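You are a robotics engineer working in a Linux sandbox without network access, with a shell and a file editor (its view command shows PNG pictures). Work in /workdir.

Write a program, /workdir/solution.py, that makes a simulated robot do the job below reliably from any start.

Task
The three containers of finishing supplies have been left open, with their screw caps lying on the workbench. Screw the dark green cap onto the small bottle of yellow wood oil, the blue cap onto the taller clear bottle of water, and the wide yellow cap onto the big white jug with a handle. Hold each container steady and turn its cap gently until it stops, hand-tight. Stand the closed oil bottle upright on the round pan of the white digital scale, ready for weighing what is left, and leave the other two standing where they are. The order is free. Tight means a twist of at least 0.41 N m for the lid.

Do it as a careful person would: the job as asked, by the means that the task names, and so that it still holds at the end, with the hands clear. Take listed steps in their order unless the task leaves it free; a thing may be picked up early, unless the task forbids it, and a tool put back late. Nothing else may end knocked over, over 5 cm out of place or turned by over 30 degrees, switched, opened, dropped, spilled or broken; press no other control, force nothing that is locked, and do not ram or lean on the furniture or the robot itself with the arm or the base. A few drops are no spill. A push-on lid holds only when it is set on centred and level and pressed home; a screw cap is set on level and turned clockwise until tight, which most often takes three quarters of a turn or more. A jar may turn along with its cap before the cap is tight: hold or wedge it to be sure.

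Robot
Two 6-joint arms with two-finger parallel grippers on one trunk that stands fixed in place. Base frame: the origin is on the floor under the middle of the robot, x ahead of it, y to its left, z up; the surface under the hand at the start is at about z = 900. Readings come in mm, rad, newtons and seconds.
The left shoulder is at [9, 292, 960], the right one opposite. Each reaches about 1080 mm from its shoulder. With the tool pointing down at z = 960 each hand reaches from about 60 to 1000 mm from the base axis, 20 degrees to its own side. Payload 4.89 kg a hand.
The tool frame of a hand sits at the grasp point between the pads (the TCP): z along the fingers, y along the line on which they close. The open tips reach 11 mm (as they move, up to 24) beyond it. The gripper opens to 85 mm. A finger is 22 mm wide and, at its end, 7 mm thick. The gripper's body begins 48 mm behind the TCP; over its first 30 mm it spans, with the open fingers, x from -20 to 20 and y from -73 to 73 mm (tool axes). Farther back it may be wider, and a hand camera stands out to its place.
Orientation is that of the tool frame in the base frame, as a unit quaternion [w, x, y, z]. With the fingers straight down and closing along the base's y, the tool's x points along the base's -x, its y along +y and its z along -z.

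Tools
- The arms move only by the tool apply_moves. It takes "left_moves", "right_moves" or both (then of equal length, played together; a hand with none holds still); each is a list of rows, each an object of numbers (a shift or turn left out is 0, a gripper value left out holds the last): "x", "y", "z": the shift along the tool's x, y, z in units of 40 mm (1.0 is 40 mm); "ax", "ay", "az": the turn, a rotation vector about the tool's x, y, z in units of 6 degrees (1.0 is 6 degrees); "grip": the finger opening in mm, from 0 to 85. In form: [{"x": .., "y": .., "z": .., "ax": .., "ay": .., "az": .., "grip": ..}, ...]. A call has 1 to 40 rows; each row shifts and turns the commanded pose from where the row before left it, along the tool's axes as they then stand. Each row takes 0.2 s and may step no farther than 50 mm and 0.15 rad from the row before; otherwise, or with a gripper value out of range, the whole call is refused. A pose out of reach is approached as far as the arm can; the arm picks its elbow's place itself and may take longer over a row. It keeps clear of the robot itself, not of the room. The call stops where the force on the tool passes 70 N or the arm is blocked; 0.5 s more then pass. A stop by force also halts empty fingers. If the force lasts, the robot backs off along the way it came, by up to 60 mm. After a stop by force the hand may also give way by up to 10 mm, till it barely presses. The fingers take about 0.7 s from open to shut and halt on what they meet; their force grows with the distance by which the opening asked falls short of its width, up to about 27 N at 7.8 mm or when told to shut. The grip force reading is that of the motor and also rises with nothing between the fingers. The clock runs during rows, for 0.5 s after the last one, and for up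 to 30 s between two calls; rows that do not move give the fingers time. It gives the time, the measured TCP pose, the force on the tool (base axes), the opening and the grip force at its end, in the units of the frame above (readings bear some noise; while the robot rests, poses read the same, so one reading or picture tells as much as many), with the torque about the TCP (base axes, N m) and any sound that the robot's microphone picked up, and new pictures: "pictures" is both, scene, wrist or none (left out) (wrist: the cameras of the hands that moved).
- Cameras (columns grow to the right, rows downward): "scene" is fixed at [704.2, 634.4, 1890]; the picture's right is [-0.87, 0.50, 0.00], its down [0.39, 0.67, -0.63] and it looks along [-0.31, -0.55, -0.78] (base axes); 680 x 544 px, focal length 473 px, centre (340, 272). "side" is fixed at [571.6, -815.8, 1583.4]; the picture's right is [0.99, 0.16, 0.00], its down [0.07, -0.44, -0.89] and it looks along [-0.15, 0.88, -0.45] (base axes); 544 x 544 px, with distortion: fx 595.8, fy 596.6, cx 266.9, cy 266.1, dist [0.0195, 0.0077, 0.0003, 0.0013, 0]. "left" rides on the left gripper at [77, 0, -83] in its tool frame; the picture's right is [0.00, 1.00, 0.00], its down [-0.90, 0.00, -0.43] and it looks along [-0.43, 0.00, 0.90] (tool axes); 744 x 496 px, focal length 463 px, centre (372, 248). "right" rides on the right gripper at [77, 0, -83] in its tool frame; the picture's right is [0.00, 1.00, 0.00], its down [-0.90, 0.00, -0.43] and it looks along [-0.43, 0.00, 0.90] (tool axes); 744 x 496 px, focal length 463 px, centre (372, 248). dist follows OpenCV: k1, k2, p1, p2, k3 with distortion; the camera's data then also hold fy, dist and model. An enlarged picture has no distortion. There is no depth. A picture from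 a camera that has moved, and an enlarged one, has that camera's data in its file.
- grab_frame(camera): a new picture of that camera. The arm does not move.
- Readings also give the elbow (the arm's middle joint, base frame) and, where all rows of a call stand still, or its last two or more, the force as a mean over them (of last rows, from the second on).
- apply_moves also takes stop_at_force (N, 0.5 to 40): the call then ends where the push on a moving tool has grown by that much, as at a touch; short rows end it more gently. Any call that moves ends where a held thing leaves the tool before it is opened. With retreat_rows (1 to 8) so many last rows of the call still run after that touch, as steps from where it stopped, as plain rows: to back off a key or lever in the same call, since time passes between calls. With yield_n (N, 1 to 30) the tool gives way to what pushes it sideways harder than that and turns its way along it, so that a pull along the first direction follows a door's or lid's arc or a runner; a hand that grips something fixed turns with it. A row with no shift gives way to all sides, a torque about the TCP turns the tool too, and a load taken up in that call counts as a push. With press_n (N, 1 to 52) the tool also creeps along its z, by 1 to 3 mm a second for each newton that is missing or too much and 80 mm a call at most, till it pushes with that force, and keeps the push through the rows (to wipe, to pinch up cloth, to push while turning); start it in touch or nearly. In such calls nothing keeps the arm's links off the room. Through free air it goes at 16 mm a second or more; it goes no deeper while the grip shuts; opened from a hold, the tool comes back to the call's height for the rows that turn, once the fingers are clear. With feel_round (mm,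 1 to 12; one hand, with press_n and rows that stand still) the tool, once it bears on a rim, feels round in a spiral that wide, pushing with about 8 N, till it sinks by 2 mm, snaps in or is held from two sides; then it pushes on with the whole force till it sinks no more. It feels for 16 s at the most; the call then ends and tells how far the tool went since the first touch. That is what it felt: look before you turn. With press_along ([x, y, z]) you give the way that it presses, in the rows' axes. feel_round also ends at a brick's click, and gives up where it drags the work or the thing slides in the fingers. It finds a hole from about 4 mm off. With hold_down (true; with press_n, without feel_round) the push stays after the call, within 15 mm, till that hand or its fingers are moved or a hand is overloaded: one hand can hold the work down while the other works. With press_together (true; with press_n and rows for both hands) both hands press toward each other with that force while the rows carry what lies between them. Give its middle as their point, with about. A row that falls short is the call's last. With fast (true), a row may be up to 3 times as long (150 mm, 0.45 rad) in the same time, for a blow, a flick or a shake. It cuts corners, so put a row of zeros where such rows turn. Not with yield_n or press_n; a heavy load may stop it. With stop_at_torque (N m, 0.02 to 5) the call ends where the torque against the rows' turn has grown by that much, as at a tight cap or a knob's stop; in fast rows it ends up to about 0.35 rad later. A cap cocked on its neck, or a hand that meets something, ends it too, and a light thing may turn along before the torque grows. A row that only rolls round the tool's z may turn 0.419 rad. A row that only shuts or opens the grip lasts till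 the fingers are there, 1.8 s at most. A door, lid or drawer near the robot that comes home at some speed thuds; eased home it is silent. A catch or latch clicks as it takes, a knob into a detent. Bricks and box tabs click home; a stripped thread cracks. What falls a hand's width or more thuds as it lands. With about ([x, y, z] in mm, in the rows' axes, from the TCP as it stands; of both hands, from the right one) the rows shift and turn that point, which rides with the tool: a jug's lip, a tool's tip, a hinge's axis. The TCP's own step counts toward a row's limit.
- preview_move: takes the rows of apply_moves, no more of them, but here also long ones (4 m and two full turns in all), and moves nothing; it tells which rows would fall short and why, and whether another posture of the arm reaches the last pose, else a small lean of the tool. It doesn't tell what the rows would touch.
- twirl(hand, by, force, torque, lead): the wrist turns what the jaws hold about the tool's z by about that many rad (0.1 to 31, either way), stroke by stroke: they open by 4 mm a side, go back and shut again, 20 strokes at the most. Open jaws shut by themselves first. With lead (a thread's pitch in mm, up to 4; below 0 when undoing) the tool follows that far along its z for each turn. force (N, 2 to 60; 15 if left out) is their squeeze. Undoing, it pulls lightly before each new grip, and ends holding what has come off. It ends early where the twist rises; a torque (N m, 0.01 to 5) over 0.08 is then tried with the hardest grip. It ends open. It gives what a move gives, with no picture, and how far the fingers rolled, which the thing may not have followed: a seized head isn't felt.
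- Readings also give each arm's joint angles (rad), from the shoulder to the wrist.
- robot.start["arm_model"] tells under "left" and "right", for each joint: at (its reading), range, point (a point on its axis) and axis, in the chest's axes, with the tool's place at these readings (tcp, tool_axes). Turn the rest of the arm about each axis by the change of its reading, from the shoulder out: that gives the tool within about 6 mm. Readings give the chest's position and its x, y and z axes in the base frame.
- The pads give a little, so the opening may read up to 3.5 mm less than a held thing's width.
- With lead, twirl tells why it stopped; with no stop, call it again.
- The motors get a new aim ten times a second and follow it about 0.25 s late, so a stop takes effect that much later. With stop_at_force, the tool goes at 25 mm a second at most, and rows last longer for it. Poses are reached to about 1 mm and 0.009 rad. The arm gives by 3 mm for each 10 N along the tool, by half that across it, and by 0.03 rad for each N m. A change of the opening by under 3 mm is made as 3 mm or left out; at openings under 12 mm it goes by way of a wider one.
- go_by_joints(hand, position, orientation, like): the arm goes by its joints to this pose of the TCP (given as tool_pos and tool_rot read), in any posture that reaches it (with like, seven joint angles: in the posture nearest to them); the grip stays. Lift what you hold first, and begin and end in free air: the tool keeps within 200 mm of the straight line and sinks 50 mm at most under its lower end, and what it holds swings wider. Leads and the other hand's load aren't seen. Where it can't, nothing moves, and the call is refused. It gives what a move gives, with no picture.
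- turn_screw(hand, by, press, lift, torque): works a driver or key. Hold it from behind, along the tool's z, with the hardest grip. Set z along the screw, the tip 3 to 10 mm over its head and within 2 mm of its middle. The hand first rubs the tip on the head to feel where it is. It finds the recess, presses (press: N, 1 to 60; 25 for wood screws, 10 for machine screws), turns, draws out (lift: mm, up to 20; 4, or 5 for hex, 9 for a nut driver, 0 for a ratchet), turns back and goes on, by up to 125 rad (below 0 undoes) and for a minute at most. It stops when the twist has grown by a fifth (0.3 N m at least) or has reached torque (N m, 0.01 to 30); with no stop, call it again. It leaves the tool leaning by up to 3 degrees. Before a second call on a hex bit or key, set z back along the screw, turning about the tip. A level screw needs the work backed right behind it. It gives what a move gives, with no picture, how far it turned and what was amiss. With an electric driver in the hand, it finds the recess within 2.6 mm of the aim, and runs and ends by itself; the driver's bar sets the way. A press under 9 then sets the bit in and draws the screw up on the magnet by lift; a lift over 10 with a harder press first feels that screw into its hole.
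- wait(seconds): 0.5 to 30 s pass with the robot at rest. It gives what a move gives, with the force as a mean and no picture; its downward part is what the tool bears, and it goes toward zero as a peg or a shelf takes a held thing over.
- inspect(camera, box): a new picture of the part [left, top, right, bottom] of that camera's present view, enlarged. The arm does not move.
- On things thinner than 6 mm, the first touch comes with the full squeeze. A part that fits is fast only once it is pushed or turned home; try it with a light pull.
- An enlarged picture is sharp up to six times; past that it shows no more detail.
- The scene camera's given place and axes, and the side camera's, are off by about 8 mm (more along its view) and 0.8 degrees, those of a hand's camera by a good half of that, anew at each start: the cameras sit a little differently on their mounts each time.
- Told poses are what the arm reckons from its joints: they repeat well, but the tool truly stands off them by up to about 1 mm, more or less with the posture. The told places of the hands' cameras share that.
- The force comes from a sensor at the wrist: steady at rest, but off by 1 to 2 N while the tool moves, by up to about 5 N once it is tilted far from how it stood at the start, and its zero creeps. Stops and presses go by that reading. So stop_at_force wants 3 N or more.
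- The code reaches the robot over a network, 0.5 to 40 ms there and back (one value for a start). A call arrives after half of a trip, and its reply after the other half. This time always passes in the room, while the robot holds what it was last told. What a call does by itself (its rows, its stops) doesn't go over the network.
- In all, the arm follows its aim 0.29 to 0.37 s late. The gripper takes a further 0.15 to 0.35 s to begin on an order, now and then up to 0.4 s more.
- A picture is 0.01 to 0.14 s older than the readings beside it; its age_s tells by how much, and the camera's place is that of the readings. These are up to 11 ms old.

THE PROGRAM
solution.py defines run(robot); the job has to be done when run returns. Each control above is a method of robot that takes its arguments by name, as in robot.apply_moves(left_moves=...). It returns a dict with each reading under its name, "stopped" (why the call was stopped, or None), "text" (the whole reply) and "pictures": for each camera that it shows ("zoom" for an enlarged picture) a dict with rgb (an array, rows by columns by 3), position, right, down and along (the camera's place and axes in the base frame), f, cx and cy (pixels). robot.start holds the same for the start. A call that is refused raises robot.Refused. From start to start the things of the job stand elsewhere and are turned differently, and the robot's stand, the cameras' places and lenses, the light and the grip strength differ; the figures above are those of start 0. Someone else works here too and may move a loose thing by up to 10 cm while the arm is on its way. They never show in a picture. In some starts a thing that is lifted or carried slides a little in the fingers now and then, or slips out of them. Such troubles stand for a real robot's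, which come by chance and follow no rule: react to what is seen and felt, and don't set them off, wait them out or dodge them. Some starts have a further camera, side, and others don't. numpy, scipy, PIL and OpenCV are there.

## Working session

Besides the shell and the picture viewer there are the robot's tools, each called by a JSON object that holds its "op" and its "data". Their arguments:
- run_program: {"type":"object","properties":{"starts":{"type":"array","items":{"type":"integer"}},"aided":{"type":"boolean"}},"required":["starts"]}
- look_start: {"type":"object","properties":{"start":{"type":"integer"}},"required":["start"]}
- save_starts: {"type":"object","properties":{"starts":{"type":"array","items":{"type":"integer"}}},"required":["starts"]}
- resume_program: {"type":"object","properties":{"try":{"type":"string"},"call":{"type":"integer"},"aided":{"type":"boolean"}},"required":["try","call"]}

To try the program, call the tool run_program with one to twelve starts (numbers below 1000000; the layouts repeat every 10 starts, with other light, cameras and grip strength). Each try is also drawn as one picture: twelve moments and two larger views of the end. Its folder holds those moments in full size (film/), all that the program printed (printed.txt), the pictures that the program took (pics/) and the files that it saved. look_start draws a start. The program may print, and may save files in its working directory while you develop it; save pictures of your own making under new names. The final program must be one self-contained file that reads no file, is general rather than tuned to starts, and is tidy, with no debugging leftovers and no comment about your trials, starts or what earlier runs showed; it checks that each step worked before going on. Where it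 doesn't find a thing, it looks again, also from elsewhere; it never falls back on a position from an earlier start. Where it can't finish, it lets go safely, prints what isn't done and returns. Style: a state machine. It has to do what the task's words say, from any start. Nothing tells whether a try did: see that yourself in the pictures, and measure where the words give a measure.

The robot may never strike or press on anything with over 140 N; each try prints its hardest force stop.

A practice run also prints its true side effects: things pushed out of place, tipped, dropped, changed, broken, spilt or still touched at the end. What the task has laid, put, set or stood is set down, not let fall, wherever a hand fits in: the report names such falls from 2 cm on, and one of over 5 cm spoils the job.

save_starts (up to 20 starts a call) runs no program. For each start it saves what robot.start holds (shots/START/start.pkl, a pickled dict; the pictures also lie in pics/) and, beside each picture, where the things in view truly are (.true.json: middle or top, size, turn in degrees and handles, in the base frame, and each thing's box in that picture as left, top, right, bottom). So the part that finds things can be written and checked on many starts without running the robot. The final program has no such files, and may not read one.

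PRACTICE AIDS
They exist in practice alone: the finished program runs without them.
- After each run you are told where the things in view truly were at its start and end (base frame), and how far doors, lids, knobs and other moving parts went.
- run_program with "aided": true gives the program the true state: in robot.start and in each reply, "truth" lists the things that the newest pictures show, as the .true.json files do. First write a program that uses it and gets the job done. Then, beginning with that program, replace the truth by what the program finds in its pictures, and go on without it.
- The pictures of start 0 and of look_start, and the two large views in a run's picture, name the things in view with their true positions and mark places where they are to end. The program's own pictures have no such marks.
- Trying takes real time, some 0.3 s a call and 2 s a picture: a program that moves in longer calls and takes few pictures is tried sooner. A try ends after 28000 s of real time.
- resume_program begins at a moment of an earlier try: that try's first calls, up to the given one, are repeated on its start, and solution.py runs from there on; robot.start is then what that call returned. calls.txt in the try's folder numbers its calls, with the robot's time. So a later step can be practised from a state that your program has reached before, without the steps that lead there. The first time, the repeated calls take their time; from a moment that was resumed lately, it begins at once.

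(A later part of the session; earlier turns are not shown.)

```bash
cd /workdir/dev; cat p4_hands.py; cat p5_job.py | head -330
```

```text
# ---------------------------------------------------------------- moving the hands

class Hands:
    """Turns poses into the robot's rows and keeps its latest readings."""

    def __init__(self, robot, planner):
        self.robot = robot
        self.planner = planner
        self.reading = robot.start
        self.load = {hand: [] for hand in HANDS}

    def pose(self, hand):
        rotation = Rotation.from_quat(np.roll(self.reading[hand + "_tool_rot"], -1))
        return np.array(self.reading[hand + "_tool_pos"], float), rotation.as_matrix()

    def joints(self, hand):
        return np.delete(self.reading[hand + "_joint angles"], 2)

    def opening(self, hand):
        return float(np.clip(self.reading[hand + "_grip_width"], 0, OPEN))

    def force(self, hand):
        return np.array(self.reading[hand + "_wrist_force"])

    def twist(self, hand):
        return self.reading[hand + "_torque"][2]

    def context(self, hand):
        """What the planner needs to know of this hand's fingers and load, and of the other arm."""
        mate = other(hand)
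        return dict(opening=self.opening(hand), load=self.load[hand],
                    partner=self.planner.arms[mate].spheres(self.joints(mate), self.opening(mate), self.load[mate]))

    def play(self, hand, rows, **options):
        """Plays rows; returns why they stopped early, or None."""
        for first in range(0, len(rows), 40):
            self.reading = self.robot.apply_moves(**{hand + "_moves": rows[first:first + 40]}, **options)
            if self.reading["stopped"]:
                return self.reading["stopped"]
        return None

    def follow(self, hand, poses, **options):
        rows, (position, axes) = [], self.pose(hand)
        for next_position, next_axes in poses:
            shift = axes.T @ (next_position - position) / 40
            twist = Rotation.from_matrix(axes.T @ next_axes).as_rotvec(degrees=True) / 6
            rows.append(dict(zip(("x", "y", "z", "ax", "ay", "az"), map(float, [*shift, *twist]))))
            position, axes = next_position, next_axes
        return self.play(hand, rows, **options)

    def toward(self, hand, pose, step=30.0, **options):
        """A straight move; returns why it stopped early, or None."""
        distance, angle = separation(self.pose(hand), pose)
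        count = 2 + int(max(distance / step, angle / 0.13))
        return self.follow(hand, poses_between(self.pose(hand), pose, count)[1:], **options)

    def move(self, hand, pose, step=30.0, within=None, **options):
        """A straight move that has to arrive; with within, it is corrected to that many mm."""
        for _ in range(4):
            stopped = self.toward(hand, pose, step, **options)
            distance, angle = separation(self.pose(hand), pose)
            if stopped or distance > 12 or angle > 0.1:
                raise Setback(f"the {hand} hand did not get through: {stopped or 'it fell short'}")
            if within is None or (distance < within and angle < 0.012):
                return

    def travel(self, hand, pose):
        """Rises until there is room, goes round whatever is in the way and comes straight down to the pose."""
        arm, context = self.planner.arms[hand], self.context(hand)
        if np.all(np.less(separation(self.pose(hand), pose), (12, 0.05))):
            return self.move(hand, pose, within=3.0)
        rise, drop = (self.planner.free_height(hand, end, **context) for end in (self.pose(hand), pose))
        entry = raised(pose, drop)
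        if self.planner.along(hand, [entry, pose], **context) < 0:
            raise Setback(f"the {hand} hand has no room where it has to go")
        if rise:
            self.move(hand, raised(self.pose(hand), rise), step=20)
        route = self.planner.route(hand, self.joints(hand), arm.joints(*entry), **context)
        if route is None:
            raise Setback(f"no free way for the {hand} arm")
        for start, end in zip(route, route[1:]):
            dense = list(zip(*arm.links(np.linspace(start, end, 21))[:2]))
            distance, angle = 20 * np.max([separation(a, b) for a, b in zip(dense, dense[1:])], axis=0)
            count = 2 + int(max(distance / 36, angle / 0.125, np.abs(end - start).max() / 0.14))
            stopped = self.follow(hand, list(zip(*arm.links(np.linspace(start, end, count)[1:])[:2])))
            if stopped or np.abs(self.joints(hand) - end).max() > 0.2:
                raise Setback(f"the {hand} arm did not get through: {stopped or 'it fell short'}")
        if drop:
            self.move(hand, entry, within=1.5)
        self.move(hand, pose, step=20, within=1.5)

    def grip(self, hand, opening):
        """Opens or shuts the fingers; returns the opening that they end at."""
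        self.play(hand, [{"grip": float(opening)}])
        return self.opening(hand)

    def lower(self, hand, distance):
        """Goes straight down, at most this far; tells whether it touched something."""
        return bool(self.toward(hand, raised(self.pose(hand), -distance), step=2.5, stop_at_force=4))

    def grab_frame(self, hand):
        self.reading = {**self.reading, **self.robot.grab_frame(camera=hand)}
        return self.reading["pictures"][hand]




# ---------------------------------------------------------------- the job

TIGHT = 0.41  # N m
FIRM = 0.18   # from this twist on, the cap is in the last part of its thread
MAX_SETBACKS = 16
MAX_PLANS = 40


class Job:
    """The state machine: each state is a method that returns the next one."""

    def __init__(self, robot):
        self.robot = robot
        self.oil, self.water, self.jug, self.scale = make_things()
        self.containers = (self.oil, self.water, self.jug)
        self.things = [self.scale, *self.containers, *(container.cap for container in self.containers)]
        self.planner = Planner(robot.start, self.things, self.scale)
        self.hands = Hands(robot, self.planner)
        self.eyes = Eyes(self.hands)
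        self.resume = self.survey  # the state from which the job goes on after a setback
        self.container = None      # the one being worked on
        self.capping = None        # the plan for it; None while its cap is only being moved or turned over
        self.pick = None           # how its cap is taken
        self.cap_held = False
        self.at_neck = False       # whether the turning hand is down at the container's neck
        self.hold = None           # the hold on the container, from the moment that the hand closes in
        self.lifted = False        # whether the oil bottle is off the bench
        self.setbacks = []
        self.plans = 0

    def run(self):
        state = self.survey
        while state is not None:
            try:
                state = state()
            except (Setback, self.robot.Refused) as trouble:
                print(f"Setback in {state.__name__}: {trouble}")
                self.planner.vary(3 * min(self.setbacks.count(str(trouble)), 3))
                self.setbacks.append(str(trouble))
                if state == self.give_up:
                    break
                state = self.recover if len(self.setbacks) < MAX_SETBACKS + 3 else self.give_up
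        for line in self.not_done() or ["Done: all three caps are tight and the oil bottle stands on the scale."]:
            print(line)

    def oil_placed(self):
        return self.oil.foot > BENCH and np.linalg.norm(self.oil.xy - self.scale.xy) < 25

    def not_done(self):
        lines = [f"Not done: the {c.cap.name} is not tight on the {c.name}." for c in self.containers if c.twist < TIGHT]
        return lines + ([] if self.oil_placed() else ["Not done: the oil bottle does not stand on the scale's pan."])

    # ---- looking

    def update(self, thing, view, close=False):
        """Finds a thing in a view; returns how far it is from where it was thought to be, or None."""
        fallen = isinstance(thing, Cap) and thing.fallen
        on_side = fallen and thing.lie == ON_SIDE
        found = close and not on_side and self.eyes.confirm(thing, view) or self.eyes.locate(thing, view)
        if found and on_side:
            thing.lie = TOP_UP
        elif not found and fallen:
            found = self.eyes.locate_lying(thing, view)
            thing.lie = ON_SIDE if found else thing.lie
        if not found:
            return None
        shift = np.inf if thing.xy is None else np.linalg.norm(found[0] - thing.xy) + 60 * abs(wrapped(found[1] - thing.yaw))
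        thing.xy, thing.yaw = found
        return shift

    def look_at(self, hand, thing, view=None):
        """A close look at a thing that should be in view; returns how far it has moved."""
        shift = self.update(thing, view or self.eyes.view(hand), close=True)
        if shift is None:
            raise Setback(f"the {thing.name} is not to be seen")
        return shift

    def view_from(self, hand, pose):
        self.hands.travel(hand, pose)
        return self.eyes.view(hand)

    def watch(self, hand, thing, coming=None):
        """Brings a hand's camera to where it sees a thing well, clear of a hold that the other hand is about to take."""
        context = self.hands.context(hand)
        if coming is not None:
            arm = self.planner.arms[coming.hand]
            centres, radii = arm.spheres([arm.joints(*coming.pose), arm.joints(*coming.ready)], coming.opening)
            context["partner"] = np.vstack([context["partner"][0][0], *centres]), np.hstack([context["partner"][1], radii, radii])
        pose = self.planner.viewpoint(hand, thing, **context)
        if pose is None:
            raise Setback(f"the {hand} hand can't get a view of the {thing.name}")
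        self.hands.travel(hand, pose)

    def rest(self):
        for hand in sorted(HANDS, key=lambda hand: -self.hands.pose(hand)[0][2]):
            self.hands.travel(hand, self.planner.rest(hand))
            if self.hands.opening(hand) < OPEN - 3:
                self.hands.grip(hand, OPEN)

    def look_over(self):
        """Finds everything anew, from as many places as it takes; returns what it did not find."""
        search = Search(self.planner, [t for t in self.things if not any(t is c.cap and c.closed for c in self.containers)])
        for _ in range(14):
            hand, pose = search.next_lookout({hand: self.hands.pose(hand) for hand in HANDS})
            self.hands.travel(other(hand), self.planner.rest(other(hand)))
            view = self.view_from(hand, pose)
            search.found([thing for thing in search.wanted() if self.update(thing, view) is not None])
            if not search.wanted():
                break
        self.rest()
        return search.wanted()

    # ---- holding a container

    def ready_hold(self, hold, replan, watcher=None):
        """Brings a hand to the container's side, anew if that is moved meanwhile. A watcher's camera or its own tells."""
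        container = self.container
        for _ in range(4):
            if hold is None:
                raise Setback(f"no way to hold the {container.name}")
            along = container.handle if hold.closed else -container.handle
            planned_at = container.spot(along, 0, 0)
            if watcher:
                self.watch(watcher, container, hold)
            if not watcher or self.look_at(watcher, container) < 10:
                if abs(self.hands.opening(hold.hand) - hold.opening) > 3:
                    self.hands.grip(hold.hand, hold.opening)
                self.hands.travel(hold.hand, hold.ready)
                if self.look_at(watcher or hold.hand, container) < 7:
                    shift = container.spot(along, 0, 0) - planned_at
                    hold.pose, hold.ready = ((pose[0] + shift, pose[1]) for pose in (hold.pose, hold.ready))
                    return hold
                self.hands.travel(hold.hand, self.planner.rest(hold.hand))
            hold = replan()
        raise Setback(f"the {container.name} does not stay in place")

    def take_hold(self, hold):
        hands, hand = self.hands, hold.hand
        hands.move(hand, hold.ready, within=1.0)
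        self.hold = hold
        hands.move(hand, hold.pose, step=5, stop_at_force=6, within=1.2)
        if hold.closed:
            if abs(hands.grip(hand, 0) - hold.closed) > 6:
                raise Setback(f"the fingers missed the {self.container.name}")
            return
        before = hands.force(hand)[2]
        if not hands.lower(hand, 25):
            raise Setback(f"the hand did not meet the {self.container.name}")
        down = [float(part) for part in hands.pose(hand)[1].T @ -UP]
        hands.play(hand, [{}] * 8, press_n=22, press_along=down, hold_down=True)
        if hands.force(hand)[2] - before < 12:
            raise Setback(f"the hand does not bear on the {self.container.name}")

    def let_go_of_cap(self):
        """Leaves the cap on the neck, or takes it up again if it has not gone on."""
        hands, hand = self.hands, self.capping.hand
        if not self.cap_held:
            hands.grip(hand, 2 * self.container.cap.radius + 14)
        self.at_neck = False
        hands.move(hand, raised(hands.pose(hand), WATCH_HEIGHT), step=15)

    def let_go_of_container(self):
        hands, hold = self.hands, self.hold
        if hold.closed:
            hands.grip(hold.hand, hold.opening)
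        else:
            hands.toward(hold.hand, raised(hands.pose(hold.hand), 15), step=4)
        self.hold = None
        position, axes = hands.pose(hold.hand)
        way_back = axes @ hold.pose[1].T @ (hold.ready[0] - hold.pose[0])
        hands.move(hold.hand, (position + way_back, axes), step=10)

    # ---- states

    def survey(self):
        """Learns how each hand's camera sits on its mount, from high over the bench and from close by."""
        self.rest()
        for hand in HANDS:
            poses = [(self.planner.rest(hand)[0], downward(azimuth)) for azimuth in np.radians((55, -55, 0))]
            self.eyes.calibrate(hand, [self.view_from(hand, pose) for pose in poses])
        missing = self.look_over()
        if any(thing.xy is None for thing in (self.scale, *self.containers)):
            raise Setback("not found: " + ", ".join(thing.name for thing in missing))
        self.planner.used = [thing.xy for thing in self.things if thing is not self.scale and thing.xy is not None]
        for hand in HANDS:
            poses = self.planner.free_spot(hand, 100, np.radians((-50, 0, 50))) or []
            self.eyes.calibrate(hand, [self.view_from(hand, pose) for pose in poses])
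            self.rest()
        self.resume = self.choose
        return self.choose

    def choose(self):
        """Looks the bench over, and picks the next thing that can be done as things now stand."""
        if len(self.setbacks) >= MAX_SETBACKS or self.plans >= MAX_PLANS:
            return None
        missing = self.look_over()
        for container in self.containers:
            self.container = container
            if container in missing or container.cap in missing:
                continue
            if container.twist < TIGHT:
                state = self.plan_capping()
                if state is not None:
                    return state
            elif container is self.oil and not self.oil_placed() and self.scale not in missing:
                self.plans += 1
                if self.planner.carrying(container):
                    return self.take_bottle
        for container in set(missing) & set(self.containers):
            self.think_again(container)
        if self.not_done():
            raise Setback("not found: " + ", ".join(t.name for t in missing) if missing else "no way to go on")
        return None

    def think_again(self, container):
        """A container that isn't found may look otherwise than was thought: open or closed, on or off the scale."""
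        if container.twist < TIGHT:
            container.closed, container.cap.fallen = not container.closed, True
        elif container is self.oil:
            container.foot = BENCH if container.foot > BENCH else BENCH + self.scale.height

    def plan_capping(self):
        """Plans the hold and the turning, and returns the state to begin with, or None if there is no way."""
        container, cap, planner = self.container, self.container.cap, self.planner
        self.plans += 1
        place, cap.xy = cap.xy, None
        plans = [plan for plan in (planner.capping(container, [hand]) for hand in HANDS) if plan]
        cap.xy = None if container.closed else place
        if not plans or self.plans > MAX_PLANS:
            return None
        if container.closed:
            self.capping = max(plans, key=lambda plan: plan.score)
            return self.steady_container
        direct = [(plan, planner.cap_pick(cap, [plan.hand], UPRIGHT)) for plan in plans if cap.lie == TOP_UP]
        self.capping, self.pick = max((pair for pair in direct if pair[1]), default=(None, None),
                                      key=lambda pair: pair[0].score + pair[1].score)
        if cap.lie != TOP_UP:
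            self.pick = planner.cap_pick(cap, HANDS, TIPPING)
        self.pick = self.pick or planner.cap_pick(cap, HANDS, LEANING)
        return self.pick and self.fetch_cap

    def plan_anew(self):
        self.rest()
        return self.plan_capping() or self.choose

    def fetch_cap(self):
        """Takes the cap off the bench, having seen from above where it lies and which way up."""
        hands, hand, cap = self.hands, self.pick.hand, self.container.cap
        (offset, axes), lie = self.pick.taken, cap.lie

        def short_of_cap(distance):
            return backed((cap.at(0) + offset, axes), distance)

        hands.grip(hand, 2 * cap.radius + 18)
        if self.capping:
            hands.travel(hand, short_of_cap(75))
        else:
            self.watch(hand, cap)
        view = self.eyes.view(hand)
        shift = self.look_at(hand, cap, view)
        if cap.lie != ON_SIDE:
            cap.lie = TOP_DOWN if hollowness(view, cap) > 0.2 else TOP_UP
        if shift > 7 or cap.lie != lie:
            return self.plan_anew
        if not self.capping:
            hands.travel(hand, short_of_cap(75))
        hands.move(hand, short_of_cap(cap.height + 12), step=15, stop_at_force=6)
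        if self.capping and self.look_at(hand, cap) > 7:
            return self.plan_anew
        hands.move(hand, short_of_cap(0), step=5, stop_at_force=6, within=0.9)
        if abs(hands.grip(hand, 0) - 2 * cap.radius) > 4:
            hands.grip(hand, 2 * cap.radius + 18)
            raise Setback(f"the fingers missed the {cap.name}")
        self.cap_held, cap.xy = True, None
        hands.load[hand] = [(*axes.T @ (cap.middle(lie) * UP - offset), cap.radius + 2)]
        hands.move(hand, backed(hands.pose(hand), 75), step=15)
        return self.steady_container if self.capping else self.put_cap_down

    def put_cap_down(self):
        """Lays the cap down in the open, tipped by a quarter turn if that is what it was taken for."""
        hands, hand, cap = self.hands, self.pick.hand, self.container.cap
        context = dict(hands.context(hand), opening=2 * cap.radius + 18, load=())
        place = self.planner.cap_place(cap, self.pick, hands.pose(hand)[0][:2], **context)
        if place is None:
            raise Setback(f"no place to put the {cap.name} down")
        pose, laid = place
        hands.travel(hand, backed(raised(pose, 14), 80))
        hands.move(hand, raised(pose, 14), step=15)
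        self.check_cap_held()
        hands.lower(hand, 15)
        hands.grip(hand, 2 * cap.radius + 18)
        self.cap_held, hands.load[hand] = False, []
        cap.xy, cap.yaw, cap.lie = laid.xy, laid.yaw, laid.lie
        hands.move(hand, backed(raised(pose, 14), 80), step=15)
        self.rest()
        return self.choose

    def check_cap_held(self):
        cap = self.container.cap
        if abs(self.hands.opening(self.pick.hand) - 2 * cap.radius) > 4:
            raise Setback(f"the {cap.name} has slipped out")

    def steady_container(self):
        def replan():
            plan = self.planner.capping(self.container, [hand])
            self.capping = plan or self.capping
            return plan and plan.hold

        hand = self.capping.hand
        self.take_hold(self.ready_hold(self.capping.hold, replan, hand))
        return self.set_cap if self.cap_held else self.tighten

    def over_neck(self, height=0.0):
        pose = self.planner.over_neck(self.capping.hand, self.container, self.capping.first_roll, height)
        if pose is None:
            raise Setback(f"the neck of the {self.container.name} is out of reach")
        return pose

    def set_cap(self):
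        """Lowers the cap over the neck, feeling for it where the cap meets the rim, and lets it sit."""
        hands, hand, container = self.hands, self.capping.hand, self.container
        cap = container.cap
        if self.look_at(hand, container) > 8:
            raise Setback(f"the {container.name} was pushed aside")
        self.check_cap_held()
        seat = self.over_neck()
        hands.travel(hand, raised(seat, cap.depth + 25))
        self.at_neck = True
```

```bash
cd /workdir/dev; sed -n 85,190p p2_plan.py
```

```text
        """The wall, and the strip before it to either side of the scale where odds and ends stand."""
        if self.scale.xy is None:
            return np.empty((0, 7))
        x, y = self.scale.xy
        return np.array([(x + 600, y, 0, 490, 3000, 0, 3000),
                         (x + 430, y + 1200, 0, 500, 1000, 0, BENCH + 330),
                         (x + 430, y - 1500, 0, 500, 1000, 0, BENCH + 110)], float)

    @staticmethod
    def gaps(centres, radii, blocks):
        """For each sphere, its distance from the nearest block."""
        x, y, yaw, length, width, rounding, top = blocks.T
        dx, dy = centres[..., :1] - x, centres[..., 1:2] - y
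        u = np.abs(dx * np.cos(yaw) + dy * np.sin(yaw)) - length
        v = np.abs(dy * np.cos(yaw) - dx * np.sin(yaw)) - width
        side = np.hypot(np.maximum(u, 0), np.maximum(v, 0)) - rounding
        above = centres[..., 2:] - top
        distance = np.hypot(np.maximum(side, 0), np.maximum(above, 0)) + np.minimum(np.maximum(side, above), 0)
        return distance.min(axis=-1, initial=1e3) - radii

    @staticmethod
    def apart(first, second):
        """For each set of the first spheres, the least gap to the second ones."""
        (centres, radii), (others, other_radii) = first, second
        gaps = (cdist(centres.reshape(-1, 3), others.reshape(-1, 3)) - other_radii).min(axis=1)
        return (gaps.reshape(centres.shape[:2]) - radii).min(axis=1)

    def clearance(self, hand, joints, opening, load=(), partner=None, touching=None):
        """For each row of joints, the least gap to anything; the pads and the load may meet touching."""
        centres, radii = spheres = self.arms[hand].spheres(joints, opening, load)
        body, arm = slice(PADS, HAND + 29), slice(HAND + 11, HAND + 29)
        blocks = np.vstack([self.blocks(t for t in self.things if t is not touching), self.back_of_bench()])
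        gaps = self.gaps(centres, radii, blocks)
        headroom = centres[..., 2] - radii - BENCH
        headroom[:, PADS:HAND] -= 14
        headroom[:, HAND:HAND + 29] -= 30
        if touching is None:
            gaps = np.minimum(gaps, headroom)
        else:
            near = self.gaps(centres[:, body], radii[body], self.blocks([touching])) + 8
            gaps[:, body] = np.minimum(gaps[:, body], np.minimum(near, headroom[:, body]))
        own = np.linalg.norm(centres[:, :HAND, None] - centres[:, None, arm], axis=3) - radii[:HAND, None] - radii[arm]
        least = np.min([gaps.min(axis=1), own.min(axis=(1, 2)), self.apart(spheres, (MAST[:, :3], MAST[:, 3])),
                        self.arms[hand].outreach(joints) - 150], axis=0)
        return least if partner is None else np.minimum(least, self.apart(spheres, partner))

    def along(self, hand, poses, opening, **context):
        """The least clearance on straight moves through these poses; -inf where the arm can't follow."""
        way = [poses[0]]
        for start, end in zip(poses, poses[1:]):
            distance, angle = separation(start, end)
            way += poses_between(start, end, 2 + int(max(distance / 25, angle / 0.12)))[1:]
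        joints = []
        for pose in way:
            joints.append(self.arms[hand].joints(*pose))
            if joints[-1] is None or np.abs(joints[-1] - joints[-2:][0]).max() > 0.6:
                return -np.inf
        return self.clearance(hand, np.array(joints), opening, **context).min()

    def free_height(self, hand, pose, opening, **context):
        """How far straight above a pose the hand has room to travel."""
        best = (-np.inf, 0)
        for height in range(0, 400, 20):
            room = self.along(hand, [raised(pose, height)], opening, **context)
            if room >= ROOMY:
                return height
            if height and room < min(best[0], 0):
                break
            best = max(best, (room - 0.01 * height, height))
        return best[1]

    def route(self, hand, start, goal, opening, count=45, **context):
        """Joint angles to pass through from start to goal (a lazy search over a few way points), or None."""
        arm = self.arms[hand]
        margin = min(ROOMY, self.clearance(hand, [start, goal], opening, **context).min()) - 3
        ends = [(tcp, axes) for tcp, axes in zip(*arm.links([start, goal])[:2])]
        hints = [arm.joints(*raised(backed(end, back), height)) for end in ends
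                 for back, height in ((0, 70), (0, 150), (0, 260), (80, 0), (160, 0), (120, 120), (160, 260))]
        mixed = start + self.random.random((4 * count, 1)) * (goal - start)
        scattered = mixed + self.random.normal([0, -0.3, 0, 0, 0, 0], [0.3, 0.3, 0.35, 0.4, 0.3, 0.5], mixed.shape)
        extra = [arm.joints(*self.rest(hand))] + [q for q in hints if q is not None] + list(scattered)
        extra = np.clip(extra, arm.LOW, arm.HIGH)
        nodes = np.vstack([start, goal, extra[self.clearance(hand, extra, opening, **context) > margin + 3][:count]])
        cost = cdist(nodes * arm.LEVERS, nodes * arm.LEVERS) + 50
        queue, reached = [(0.0, 0.0, (0,))], set()
        while queue:
            _, spent, path = heapq.heappop(queue)
            if path[-1] in reached:
                continue
            if len(path) > 1:
                a, b = nodes[list(path[-2:])]
                steps = np.linspace(a, b, 3 + int(np.abs(b - a) @ arm.LEVERS / 30))
                if any(self.clearance(hand, part, opening, **context).min() < margin for part in (steps[3::6], steps)
                       if len(part)):
                    continue
            if path[-1] == 1:
                return nodes[list(path)]
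            reached.add(path[-1])
            for node in set(range(len(nodes))) - reached:
                total = spent + cost[path[-1], node]
                heapq.heappush(queue, (total + cost[node, 1], total, path + (node,)))
        return self.route(hand, start, goal, opening, 130, **context) if count < 130 else None

    def parked(self, hand):
        return self.arms[hand].spheres(self.arms[hand].joints(*self.rest(hand)), OPEN)
```

```bash
cd /workdir/dev; sed -n 330,470p p5_job.py
```

```text
        self.at_neck = True
        hands.move(hand, raised(seat, cap.depth + 9), step=8, stop_at_force=6)
        if not hands.lower(hand, cap.depth + 20):
            raise Setback(f"the {cap.name} did not meet the neck")
        seated = max(seat[0][2] + 1.5, hands.pose(hand)[0][2] - 0.7 * cap.depth)
        for reach in (5, 8, None):
            self.check_cap_held()
            if hands.pose(hand)[0][2] < seated:
                break
            if reach is None:
                raise Setback(f"the {cap.name} does not go over the neck")
            hands.play(hand, [{}] * 5, press_n=8, feel_round=reach)
        hands.grip(hand, 2 * cap.radius + 14)
        container.closed, self.cap_held, hands.load[hand] = True, False, []
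        hands.move(hand, raised(hands.pose(hand), 28), step=10)
        return self.tighten

    def tighten(self):
        """Centres the fingers on the cap and turns it stroke by stroke, at last in small steps, up to its stop."""
        hands, hand, container, plan = self.hands, self.capping.hand, self.container, self.capping
        cap = container.cap
        if abs(hands.opening(hand) - 2 * cap.radius - 14) > 3:
            hands.grip(hand, 2 * cap.radius + 14)
        hands.travel(hand, self.over_neck(28))
        self.at_neck = True
        if self.look_at(hand, container) > 8:
            raise Setback(f"the {cap.name} does not sit on the neck")
        start = self.over_neck()
        hands.move(hand, start, step=7, stop_at_force=6, within=0.9)
        firm_turn, peak = 0.0, 0.0
        for _ in range(20):
            zero = hands.twist(hand)
            if abs(hands.grip(hand, 0) - 2 * cap.radius) > 4:
                raise Setback(f"the fingers lost the {cap.name}")
            while (left := np.degrees(plan.last_roll - hands.joints(hand)[5]) * np.sign(plan.last_roll - plan.first_roll)) > 2:
                if peak < FIRM:
                    count = 1 + int(left / 7)
                    stopped = hands.play(hand, [{"az": float(left / count / 6)}] * count, press_n=6, stop_at_torque=FIRM)
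                    peak = FIRM if stopped else hands.twist(hand) - zero
                    continue
                step = 2.4 if peak < 0.7 * cap.stop_twist else 1.0
                hands.play(hand, [{"az": step / 6}], press_n=3)
                twist = hands.twist(hand) - zero
                peak = max(peak, twist)
                firm_turn += step if twist > FIRM else 0.0
                if twist > cap.stop_twist or firm_turn > 45:
                    container.twist = peak
                    return self.let_go
            start = np.array([*start[0][:2], hands.pose(hand)[0][2] + 0.5]), start[1]
            hands.grip(hand, 2 * cap.radius + 14)
            hands.toward(hand, raised(hands.pose(hand), 2))
            hands.move(hand, start, within=1.0)
        raise Setback(f"the {cap.name} does not get tight")

    def let_go(self):
        self.let_go_of_cap()
        self.let_go_of_container()
        self.look_at(self.capping.hand, self.container)
        print(f"The {self.container.cap.name} is on the {self.container.name}, at {self.container.twist:.2f} N m.")
        self.planner.vary(0)
        self.rest()
        return self.choose

    def take_bottle(self):
        self.take_hold(self.ready_hold(self.planner.carrying(self.oil), lambda: self.planner.carrying(self.oil)))
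        return self.carry_bottle

    def bottle_held(self):
        return abs(self.hands.opening(self.hold.hand) - self.hold.closed) < 6

    def carry_bottle(self):
        """Carries the bottle low to the scale, feels for the bench there to know where its foot is, and lifts it over."""
        hands, hand = self.hands, self.hold.hand
        way = self.planner.carry_way(self.hold, self.oil, hands.context(hand)["partner"])
        if way is None:
            raise Setback("no free way to the scale")
        *low, beside, over = way[1]
        self.lifted = True
        for pose in low:
            hands.move(hand, pose, step=20)
        if not self.bottle_held() or not hands.lower(hand, self.oil.foot - BENCH + 30):
            raise Setback("the oil bottle has slipped out")
        slid = hands.pose(hand)[0][2] - (self.hold.pose[0][2] - self.oil.foot + BENCH)
        hands.move(hand, raised(beside, slid), step=20)
        if (self.update(self.scale, self.eyes.view(hand)) or 0) > 12:
            raise Setback("the scale has moved")
        hands.move(hand, raised(over, slid), step=20)
        return self.set_down

    def set_down(self):
        if not self.bottle_held() or not self.hands.lower(self.hold.hand, 22):
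            raise Setback("the oil bottle did not meet the pan")
        self.leave_bottle()
        self.rest()
        return self.choose

    def leave_bottle(self):
        """Lets go of the oil bottle, and reckons from the hand's pose where it stands."""
        position, axes = self.hands.pose(self.hold.hand)
        self.oil.xy = (position + axes @ self.hold.pose[1].T @ (self.oil.at(0) - self.hold.pose[0]))[:2]
        self.oil.foot = BENCH + self.scale.height * (np.linalg.norm(self.oil.xy - self.scale.xy) < self.scale.radius)
        self.lifted = False
        self.let_go_of_container()

    def recover(self):
        """Puts down and lets go of whatever is held, and brings the hands clear."""
        hands = self.hands
        if self.cap_held and abs(hands.grip(self.pick.hand, 0) - 2 * self.container.cap.radius) > 4:
            cap, hand = self.container.cap, self.pick.hand
            cap.xy, cap.lie, cap.fallen = hands.pose(hand)[0][:2], TOP_UP, True
            self.cap_held, hands.load[hand] = False, []
        if self.at_neck:
            self.let_go_of_cap()
        if self.lifted:
            if abs(hands.grip(self.hold.hand, 0) - self.hold.closed) < 6:
                hands.lower(self.hold.hand, 70)
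            self.leave_bottle()
        if self.hold:
            self.let_go_of_container()
        if self.cap_held:
            hands.travel(other(self.pick.hand), self.planner.rest(other(self.pick.hand)))
            return self.put_cap_down
        self.rest()
        return self.resume if len(self.setbacks) < MAX_SETBACKS else None

    def give_up(self):
        """Lowers what is still held right where it is, opens the fingers and draws them back."""
        hands = self.hands
        for hand in HANDS:
            if hands.load[hand] or self.lifted and hand == self.hold.hand:
                hands.lower(hand, hands.pose(hand)[0][2] - BENCH)
            hands.grip(hand, OPEN)
            hands.toward(hand, backed(hands.pose(hand), 70), step=10, stop_at_force=6)
        return None


def run(robot):
    Job(robot).run()
```

```bash
cd /workdir/dev; cat p3a_view.py p3b_find.py p3c_eyes.py
```

```text
# ---------------------------------------------------------------- pictures

GREY = (1 / 3, 1 / 3, 1 / 3)


def values_at(image, pixels):
    return cv2.remap(image, pixels.astype(np.float32), None, cv2.INTER_LINEAR, borderValue=np.nan)


class View:
    """A picture from a hand's camera. The mount is the camera's error: a shift and a turn in its own axes."""

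    def __init__(self, hand, picture, mount, fingers):
        self.hand = hand
        self.told = np.array(picture["position"]), np.column_stack([picture[k] for k in ("right", "down", "along")])
        self.focal, self.centre = picture["f"], np.array([picture["cx"], picture["cy"]]) - 0.5
        self.logs = np.log(picture["rgb"].astype(np.float32) + 8)
        self.remount(mount)
        self.hidden = np.zeros(self.logs.shape[:2], np.uint8)
        centres, radii = fingers
        for pixel, radius, depth in zip(self.pixels(centres), radii, (centres - self.place) @ self.axes[:, 2]):
            if depth > 2 * radius:
                cv2.circle(self.hidden, tuple(map(int, pixel)), int(self.focal * radius / depth), 1, -1)

    def remount(self, mount):
        place, axes = self.told
        self.place, self.axes = place + axes @ mount[:3], axes @ Rotation.from_rotvec(mount[3:]).as_matrix()

    def pixels(self, points):
        local = (points - self.place) @ self.axes
        return self.centre + self.focal * local[..., :2] / np.maximum(local[..., 2:], 1.0)

    def on_level(self, pixels, z):
        """Where the rays through these pixels meet the level z."""
        rays = np.insert((pixels - self.centre) / self.focal, 2, 1.0, axis=-1) @ self.axes.T
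        return self.place + rays * (z - self.place[2]) / np.minimum(rays[..., 2:], -0.05)

    def shade(self, weights, blur=0.7):
        """A weighted sum of the logarithms of red, green and blue; NaN where the fingers are in the way."""
        image = cv2.GaussianBlur(self.logs @ np.float32(weights), (0, 0), blur)
        return np.where(self.hidden, np.nan, image)

    def sample(self, image, points):
        """The image's values at an array of points; NaN outside the picture."""
        return values_at(image, self.pixels(points).reshape(-1, points.shape[-2], 2)).reshape(points.shape[:-1])

    def flat(self, image, corner, size, z):
        """The image as it lies on the level z, a pixel to the mm: columns run along x from the corner, rows along y."""
        lens = np.array([[self.focal, 0, self.centre[0]], [0, self.focal, self.centre[1]], [0, 0, 1]])
        mapping = lens @ self.axes.T @ np.column_stack([[1, 0, 0], [0, 1, 0], [*corner, z] - self.place])
        return cv2.warpPerspective(image, mapping, tuple(size), flags=cv2.INTER_LINEAR | cv2.WARP_INVERSE_MAP,
                                   borderValue=np.nan)


def wood_matches(views):
    """Spots of the bench's grain that two views both show, as (view, pixels, other view, pixels)."""
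    corner = np.mean([view.place[:2] for view in views], axis=0) - [220, 420]
    grains = []
    for view in views:
        image = view.flat(view.shade(GREY), corner, (720, 840), BENCH)
        seen = np.isfinite(image)
        image = np.where(seen, image, np.nanmean(image)).astype(np.float32)
        grain = np.tanh(12 * (cv2.GaussianBlur(image, (0, 0), 1.0) - cv2.GaussianBlur(image, (0, 0), 5.0)))
        grains.append((grain, cv2.erode(seen.astype(np.uint8), np.ones((61, 61)), borderValue=0)))
    half, reach, matches = 20, 24, []
    for (first, (grain, seen)), (second, (other_grain, other_seen)) in itertools.combinations(zip(views, grains), 2):
        shared = np.pad((seen & other_seen)[half + reach:-half - reach, half + reach:-half - reach], half + reach)
        corners, pairs = cv2.goodFeaturesToTrack(grain, 150, 0.01, 24, mask=shared, blockSize=15), []
        for column, row in [] if corners is None else corners[:, 0].astype(int):
            patch = grain[row - half:row + half + 1, column - half:column + half + 1]
            area = other_grain[row - half - reach:row + half + reach + 1, column - half - reach:column + half + reach + 1]
            likeness = cv2.matchTemplate(area, patch, cv2.TM_CCOEFF_NORMED)
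            _, best, _, (i, j) = cv2.minMaxLoc(likeness)
            if best > 0.6 and 0 < min(i, j) and max(i, j) < 2 * reach:
                shift = [i - reach + summit(likeness[j, i - 1:i + 2]), j - reach + summit(likeness[j - 1:j + 2, i]), 0]
                spot = np.array([*corner + [column, row], BENCH])
                pairs.append((spot, spot + shift))
        if pairs:
            here, there = np.swapaxes(pairs, 0, 1)
            matches.append((first, first.pixels(here), second, second.pixels(there)))
    return matches


def summit(values):
    """Where a parabola through three values peaks, from the middle one."""
    return 0.5 * (values[0] - values[2]) / min(values[0] - 2 * values[1] + values[2], -1e-9)


def fit_mount(views):
    """The mount with which these views agree about the bench's grain, and the number of spots that bear it out."""
    usual = np.array([4.0, 4.0, 4.0, 0.008, 0.008, 0.008])

    def misfit(scaled):
        for view in views:
            view.remount(scaled * usual)
        gaps = [(first.on_level(here, BENCH) - second.on_level(there, BENCH))[:, :2].ravel()
                * 500 / (max(first.told[0][2], second.told[0][2]) - BENCH) for first, here, second, there in matches]
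        return np.concatenate([*gaps, 0.3 * scaled])

    scaled = np.zeros(6)
    for tolerances in ((3.0, 1.0), (0.4,)):
        matches = wood_matches(views)
        for tolerance in tolerances:
            scaled = least_squares(misfit, scaled, loss="cauchy", f_scale=tolerance).x
        gaps = np.hypot(*misfit(scaled)[:-6].reshape(-1, 2).T)
    return scaled * usual, int(np.sum(gaps < 1.0))


# ---------------------------------------------------------------- finding things

@dataclass
class Colour:
    weights: tuple   # of the logarithms of red, green and blue, for a shade in which it stands out
    contrast: float  # by how much it usually does so
    sure: float      # a match this good counts anywhere; half as good, only where the thing was last seen
    low: tuple       # its least and greatest tint
    high: tuple


COLOURS = {
    "green": Colour((-1.5, 1.0, 0.0), 0.35, 0.85, (0.13, -0.15, -9), (0.9, 0.65, 0.3)),
    "green ring": Colour((-1.4, 1.6, -0.35), 0.22, 0.55, (0.04, -0.15, -9), (0.9, 0.6, 0.3)),
    "blue": Colour((-1.25, 0.0, 1.0), 0.45, 0.87, (-0.4, 0.48, -9), (0.4, 9, 9)),
    "blue ring": Colour((-1.25, 0.0, 1.0), 0.45, 0.65, (-0.4, 0.48, -9), (0.4, 9, 9)),
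    "yellow": Colour((0.8, 0.8, -0.8), 0.35, 0.85, (-0.15, -9, -9), (9, 0.25, 9)),
    "dark": Colour((-1 / 3, -1 / 3, -1 / 3), 0.6, 0.38, (-0.15, 0.0, -9), (0.2, 0.6, 0.1)),
    "white": Colour((-0.2, 0.0, 0.9), 0.15, 0.5, (-0.15, 0.15, -0.2), (0.2, 0.6, 9)),
}
WORKSPACE = (120, -850), (1100, 850)


def spokes(count):
    angles = np.linspace(0, 2 * np.pi, count, endpoint=False)
    return np.column_stack([np.cos(angles), np.sin(angles), np.zeros(count)])


def candidates(view, image, mark, z, low, high, count=4):
    """The likeliest centres of a mark between two corners, as (about the share of its outline that shows, centre)."""
    rows, columns = image.shape
    corners = view.on_level(np.array([(0, 0), (columns, 0), (0, rows), (columns, rows)]), z)[:, :2]
    low, high = np.maximum(low, corners.min(axis=0)), np.minimum(high, corners.max(axis=0))
    if min(high - low) < 6 or view.place[2] < z + 50:
        return []
    size, margin = (high - low).astype(int), int(mark.radius) + 6
    top, bottom = (view.flat(image, low - margin, size + 2 * margin, z - drop) for drop in (0, mark.wall or 0))
    shares = []
    for spoke in spokes(24):
        def value(level, offset):
            i, j = np.round(margin + (mark.radius + offset) * spoke[:2]).astype(int)
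            return level[j:j + size[1]:2, i:i + size[0]:2]

        if mark.wall is None:
            contrast = 2 * (value(top, 0) - np.maximum(value(top, -4.5), value(top, 4.5)))
        else:
            contrast = value(top, -2.5) - np.fmin(value(top, 2.5), value(bottom, 2.5))
        shares.append(np.nan_to_num(np.clip(contrast / COLOURS[mark.colour].contrast, -0.5, 1)))
    scores, found = np.mean(shares, axis=0), []
    for _ in range(count):
        _, best, _, spot = cv2.minMaxLoc(scores)
        found.append((best, np.array([*low + 2 * np.array(spot), z])))
        cv2.circle(scores, spot, int(mark.radius / 2), -1, -1)
    return found


def refine(view, image, mark, centre):
    """Fits the mark's circle to its edge or ring, where no wall is in front; returns it and the share that fits."""
    directions, offsets = spokes(72), np.linspace(-6, 6, 61)
    for _ in range(3):
        profile = view.sample(image, centre + (mark.radius + offsets[None, :, None]) * directions[:, None])
        if mark.wall is None:
            strength = profile[:, 13:-13] - (profile[:, :-26] + profile[:, 26:]) / 2
            trust = np.ones(len(directions))
        else:
            strength = profile[:, 10:-16] - profile[:, 16:-10]
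            away = (centre - view.place)[:2] / (view.place - centre)[2]
            trust = np.where(directions[:, :2] @ away * mark.wall > -0.8, 1.0, 0.1)
        strength = np.nan_to_num(strength)
        edges = offsets[13:-13][strength.argmax(axis=1)]
        weights = trust * np.clip(strength.max(axis=1) / COLOURS[mark.colour].contrast, 1e-3, 0.5)
        shift = np.zeros(2)
        for tolerance in (2.0, 1.0, 0.6):
            firm = np.sqrt(weights / (1 + ((edges - directions[:, :2] @ shift) / tolerance) ** 2))
            shift = np.linalg.lstsq(directions[:, :2] * firm[:, None], edges * firm, rcond=None)[0]
        centre = centre + [*shift, 0.0]
    slack = 0.8 + 0.7 * np.linalg.norm(centre - view.place) / view.focal
    return centre, np.average((np.abs(edges) < slack) & (weights > 0.2 * trust), weights=trust)


def fit_edges(view, mark, centre):
    """Like refine, but by sharp edges, which show even in shadow or glare. An open neck adds the foot of its far wall."""
    image, rim = view.shade(GREY, 0.5), spokes(72)
    far = rim[(rim[:, :2] @ (centre - view.place)[:2] > 0) & (mark.colour == "dark")]
    edges = np.vstack([mark.radius * rim, mark.radius * far - mark.wall * UP])
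    outward = np.vstack([rim, far]) * max(0.5, 1.2 * np.linalg.norm(centre - view.place) / view.focal)
    grid = np.array(list(itertools.product(range(-10, 11), range(-10, 11), [0])))
    for step in (0.6, 0.1):
        trials = centre + step * grid
        narrow, wide = (np.abs(view.sample(image, trials[:, None] + edges + span * outward)
                               - view.sample(image, trials[:, None] + edges - span * outward)) for span in (1, 3))
        shares = np.tanh(np.fmax(narrow - wide / 3, 0) / 0.06).mean(axis=1)
        centre = trials[shares.argmax()]
    return centre, shares.max()


def blobs(view, image, radius, z, count=3):
    """The centres of the spots of about this radius that stand out the most on the level z."""
    low, high = np.array(WORKSPACE)
    level = view.flat(image, low, high - low, z)
    seen = np.isfinite(level).astype(np.float32)
    near, wide = (cv2.GaussianBlur(np.nan_to_num(level), (0, 0), width) / (cv2.GaussianBlur(seen, (0, 0), width) + 1e-6)
                  for width in (0.4 * radius, radius))
    scores, found = (near - wide) * seen, []
    for _ in range(count):
        spot = cv2.minMaxLoc(scores)[3]
        found.append(np.array([*low + spot, z]))
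        cv2.circle(scores, spot, int(2 * radius), -1, -1)
    return found


def fit_lying(view, image, cap, centre):
    """Fits the outline of a cap on its side; returns its centre, the yaw of its axis and the share that stands out."""
    grid = np.array(list(itertools.product(np.linspace(-1, 1, 9), repeat=3))) * [0.6 * cap.radius, 0.6 * cap.radius, 1.4]
    ring, ways = cap.radius * spokes(32), spokes(72)[:, :2]
    rims = np.vstack([ring[:, ::-1] + [side * cap.height / 2, 0, 0] for side in (-1, 1)])
    best, scale = np.array([*centre[:2], 0.0]), view.focal / np.linalg.norm(centre - view.place)
    for spread, margin in ((1.0, 3.0), (0.35, 1.5), (0.12, 1.0)):
        trials = best + spread * grid
        centres = np.insert(trials[:, :2], 2, centre[2], axis=1)[:, None]
        turns = Rotation.from_rotvec(trials[:, 2:] * UP).as_matrix().transpose(0, 2, 1)
        middles = view.pixels(centres)
        support = ((view.pixels(centres + rims @ turns) - middles) @ ways.T).max(axis=1)
        reach = (support[..., None] / np.maximum(ways @ ways.T, 1e-3)).min(axis=1)
        inside, outside = (values_at(image, middles + (reach + side * max(margin * scale, 2))[..., None] * ways) for side in (-1, 1))
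        contrast = np.nan_to_num((inside - outside) / COLOURS[cap.top.colour].contrast)
        index = np.clip(contrast, -0.5, 2).mean(axis=1).argmax()
        best = trials[index]
    return centres[index, 0], best[2], np.clip(2 * contrast[index], 0, 1).mean()


def hollowness(view, cap):
    """By how much a flat cap's upper end is darker inside than at its rim, as its open end is."""
    radii = cap.radius - np.array([1.3, 5.0])
    rim, inside = view.sample(view.shade(GREY), cap.at(cap.height) + radii[:, None, None] * spokes(48))
    return np.nanmedian(rim - inside)


def jug_outline():
    """The edges of the jug's white top and handle, around its neck: points, and the ways out from them."""
    edges = [((u, 58, 205), (0, 1, 0)) for u in range(-54, 16, 10)]
    edges += [((-84, v, 205), (-1, 0, 0)) for v in (5, 15, 25)]
    edges += [((-56 - 28 * np.cos(a), 30 + 28 * np.sin(a), 205), (-np.cos(a), np.sin(a), 0)) for a in (0.4, 0.8, 1.2)]
    edges += [((24, v, z), (1, 0, 0)) for v, z in ((22, 232), (32, 224), (42, 215), (50, 209))]
    edges += [((u, 12, 220), (0, 1, 0)) for u in (34, 42, 50)]
    edges = np.array(edges, float)
    return np.concatenate([edges, edges * [1, -1, 1]]).transpose(1, 0, 2)


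def jug_yaw(view, neck):
    """Which way the handle of a jug with its neck at this place points, and about the share of its outline seen."""
    images, (points, outward) = (view.shade(COLOURS["white"].weights), view.shade((-1.5, 0, 1.5))), jug_outline()
    yaws = np.radians(np.arange(-180, 180, 1.0))
    turns = Rotation.from_rotvec(yaws[:, None] * UP).as_matrix().transpose(0, 2, 1)
    shares = []
    for width in (2, 5):
        inside, outside = ((points + side * outward) @ turns + [*neck[:2], BENCH] for side in (-width, width))
        contrast = np.max([view.sample(image, inside) - view.sample(image, outside) for image in images], axis=0)
        shares.append(np.nan_to_num(np.clip(contrast / (0.06 * width), -0.5, 1)).mean(axis=1))
    best = np.sum(shares, axis=0).argmax()
    return yaws[best], shares[1][best]


def tint(view, mark, centre, wood):
    """How much greener, how much bluer and how much brighter than the bench a mark is."""
    radii = mark.radius * np.array([1.0] if mark.wall is None else [0.4, 0.8])
    points = centre + radii[:, None, None] * spokes(36)
    red, green, blue = [np.nanmedian(view.sample(view.shade(weights), points)) for weights in np.eye(3)] - wood
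    return np.array([2 * green - red - blue, blue - red, green])


class Eyes:
    """The two hand cameras."""

    def __init__(self, hands):
        self.hands = hands
        self.mounts = {hand: np.zeros(6) for hand in HANDS}
        self.surveyed = {hand: [self.as_view(hand, hands.reading["pictures"][hand])] for hand in HANDS}
        self.wood = {hand: np.median(view.logs[view.hidden == 0], axis=0) for hand, (view,) in self.surveyed.items()}

    def as_view(self, hand, picture):
        (position, axes), spheres = self.hands.pose(hand), hand_spheres(self.hands.opening(hand))
        return View(hand, picture, self.mounts[hand], (position + spheres[:, :3] @ axes.T, spheres[:, 3]))

    def view(self, hand):
        return self.as_view(hand, self.hands.grab_frame(hand))

    def calibrate(self, hand, views):
        """Fits the camera's mount to these views and the earlier ones."""
        self.surveyed[hand] += views
        mount, support = fit_mount(self.surveyed[hand])
        if support < 60:
            raise Setback(f"the {hand} camera's pictures don't fit together")
        self.mounts[hand] = mount

    def has_tint(self, view, mark, centre):
        shown, colour = tint(view, mark, centre, self.wood[view.hand]), COLOURS[mark.colour]
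        return np.all((shown > colour.low) & (shown < colour.high))

    def confirm(self, thing, view):
        """The exact place and yaw of a thing whose mark shows where it is expected, in whatever light; or None."""
        mark = thing.mark()
        expected = thing.at(mark.height)
        if mark.colour == "dark":
            centre, fit = fit_edges(view, mark, expected)
            yaw = jug_yaw(view, centre)[0]
            return (centre[:2], yaw if abs(wrapped(yaw - thing.yaw)) < 0.2 else thing.yaw) if fit > 0.6 else None
        image = view.shade(COLOURS[mark.colour].weights)
        for share, centre in candidates(view, image, mark, expected[2], thing.xy - 5, thing.xy + 5, 1):
            centre, fit = refine(view, image, mark, centre)
            if share > 0.3 and fit > 0.52:
                return centre[:2], thing.yaw
        centre, fit = fit_edges(view, mark, expected) if mark.wall else (None, 0.0)
        return (centre[:2], thing.yaw) if fit > 0.75 else None

    def locate(self, thing, view):
        """Where a thing stands and how it is turned, or None if the view doesn't show it clearly."""
        mark = thing.mark()
        colour = COLOURS[mark.colour]
        image, found = view.shade(colour.weights), []
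        for share, centre in candidates(view, image, mark, thing.foot + mark.height, *WORKSPACE):
            if share < colour.sure / 2:
                break
            if mark.colour == "dark":
                centre, fit = fit_edges(view, mark, centre)
                yaw, outline = jug_yaw(view, centre)
            else:
                centre, fit = refine(view, image, mark, centre)
                yaw, outline = thing.yaw, 1.0
            expected = thing.xy is not None and np.linalg.norm(centre[:2] - thing.xy) < 10 and abs(wrapped(yaw - thing.yaw)) < 0.2
            match = share * fit * outline * (2 if expected else 1)
            if match > colour.sure and self.has_tint(view, mark, centre):
                found.append((match, centre[:2], yaw))
        return max(found, key=lambda item: item[0])[1:] if found else None

    def locate_lying(self, cap, view):
        """The same for a cap on its side. Which end is its top is taken from what was known before."""
        image, found = view.shade(COLOURS[cap.top.colour].weights), []
        for centre in blobs(view, image, cap.radius, BENCH + cap.radius):
            centre, yaw, share = fit_lying(view, image, cap, centre)
            if share > 0.8 and self.has_tint(view, replace(cap.top, radius=cap.height / 2), centre):
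                found.append((share, centre[:2], cap.yaw + wrapped(2 * (yaw - cap.yaw)) / 2))
        return max(found, key=lambda item: item[0])[1:] if found else None
```

```bash
cd /workdir/runs; ls 017_start54; cat 017_start54/printed.txt | cut -c1-260 | head -30; grep -n "limit\|short" 017_start54/trace.txt | head -5 | cut -c1-300
```

```text
calls.txt
film
film.png
log.pkl
pics
printed.txt
solution.py
trace.txt
dropped dark green cap from [ 430.  224. 1042.]
Setback in steady_container: test drop
Setback in recover: the left arm did not get through: stopped in row 1 (right hand): the force on the tool passed its limit at 224 N (the readings are from after the stop); the commanded pose is now the measured one
Setback in recover: the right hand did not get through: it fell short
Setback in recover: the right hand did not get through: it fell short
Setback in recover: the right hand did not get through: it fell short
Setback in recover: the right hand did not get through: it fell short
Setback in recover: the right hand did not get through: it fell short
Setback in recover: the right hand did not get through: it fell short
Setback in recover: the right hand did not get through: it fell short
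Setback in recover: the right hand did not get through: it fell short
Setback in recover: the right hand did not get through: it fell short
Setback in recover: the right hand did not get through: it fell short
Setback in recover: the right hand did not get through: it fell short
Setback in recover: the right hand did not get through: it fell short
Setback in recover: the right hand did not get through: it fell short
Not done: the dark green cap is not tight on the oil bottle.
Not done: the blue cap is not tight on the water bottle.
Not done: the yellow cap is not tight on the jug.
Not done: the oil bottle does not stand on the scale's pan.
cpu 10 s, real 255 s, 20 pictures, 109 moves, clock 168
70:124.3 r travel<_steady_drop n16 p[431.9, 226.1, 1037.1] q6 1.157 F[-0.7, 2.1, -1.2] T-0.26 w33.2/41.3   {'right hand out of reach, approached as far as the arm can': "row 16 (row 16: the arm would meet the robot's body; short by 5.0 mm and 0.052 rad)"}
71:125.1 r move<travel<_steady_drop n1 p[431.8, 226.4, 1037.0] q6 1.157 F[-0.5, 2.3, -1.1] T-0.28 w33.2/41.1   {'right hand out of reach, approached as far as the arm can': "row 1 (row 1: the arm would meet the robot's body; short by 6.0 mm and 0.052 rad)"}
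72:126.0 r move<travel<_steady_drop n1 p[431.8, 226.3, 1037.1] q6 1.157 F[-0.7, 2.1, -1.0] T-0.25 w33.2/40.6   {'right hand out of reach, approached as far as the arm can': "row 1 (row 1: the arm would meet the robot's body; short by 6.0 mm and 0.052 rad)"}
73:126.9 r move<travel<_steady_drop n1 p[431.8, 226.3, 1037.1] q6 1.157 F[-0.4, 2.2, -1.2] T-0.27 w33.2/41.0   {'right hand out of reach, approached as far as the arm can': "row 1 (row 1: the arm would meet the robot's body; short by 6.0 mm and 0.052 rad)"}
74:127.8 r move<travel<_steady_drop n1 p[431.8, 226.3, 1037.1] q6 1.157 F[-0.6, 2.3, -1.3] T-0.28 w33.2/41.3   {'right hand out of reach, approached as far as the arm can': "row 1 (row 1: the arm would meet the robot's body; short by 6.0 mm and 0.052 rad)"}
```

```bash
cd /workdir/runs; cat 017_start51/printed.txt | cut -c1-260 | head -30; grep -n "limit\|short" 017_start51/trace.txt | head -5 | cut -c1-300
```

```text
dropped dark green cap from [ 370.  -30. 1084.]
Setback in steady_container: test drop
The dark green cap is on the oil bottle, at 0.59 N m.
dropped blue cap from [ 510.  270. 1095.]
Setback in steady_container: test drop
Setback in put_cap_down: the left arm did not get through: stopped in row 7 (left hand): the held thing left the tool; the commanded pose is now the measured one
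Setback in fetch_cap: the right hand can't get a view of the blue cap
Setback in steady_container: the right arm did not get through: it fell short
The blue cap is on the water bottle, at 0.59 N m.
Setback in steady_container: row 1 steps farther than a row can; nothing moved
The yellow cap is on the jug, at 0.93 N m.
Done: all three caps are tight and the oil bottle stands on the scale.
cpu 57 s, real 1676 s, 90 pictures, 645 moves, clock 1178
214:396.7 r grip<_steady_drop n1 p[641.7, 291.4, 1026.5] q6 -1.922 F[60.7, -11.4, -42.1] T2.11 w54.0/0.1 stopped in row 1 (right hand): the force on the tool passed its limit at 291 N (the readings are from after the stop); t thud {'the right forearm leant on something, up to 11 N': '', 'heard': 'th
215:397.5 r _steady_drop n5 p[658.8, 295.7, 1025.8] q6 -2.012 F[21.0, -4.7, -9.6] T0.81 w54.4/0.1 stopped in row 1 (right hand): the force on the tool passed its limit at 325 N (the readings are from after the stop); t  {'the right forearm leant on something, up to 57 N': '', 'stops so far': '2, the
403:762.1 r travel<ready_hold<steady_container<_steady_drop n15 p[435.7, 91.9, 1117.7] q6 0.916 F[0.6, 0.1, 2.0] T-0.07 w85.2/0.0   {'right hand out of reach, approached as far as the arm can': "row 15 (row 15: the arm would meet the robot's body; short by 7.0 mm and 0.035 rad)", 'stops so far': '2,
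404:763.0 r travel<ready_hold<steady_container<_steady_drop n2 p[435.5, 91.8, 1115.3] q6 0.918 F[0.6, 0.1, 1.7] T-0.06 w85.2/0.1   {'right hand out of reach, approached as far as the arm can': "row 1 (row 1: the arm would meet the robot's body; short by 36.0 mm and 0.035 rad)", 'stops so far': '2, t
538:1001.5 l travel<_steady_drop n11 p[517.7, 244.1, 1149.2] q6 1.131 F[-1.9, 1.2, -1.8] T-0.29 w47.2/30.5   {'left hand out of reach, approached as far as the arm can': "row 10 (row 10: the arm would meet the robot's body; short by 20.0 mm and 0.052 rad)", 'stops so far': '2, the hardest at 325 N'}
```

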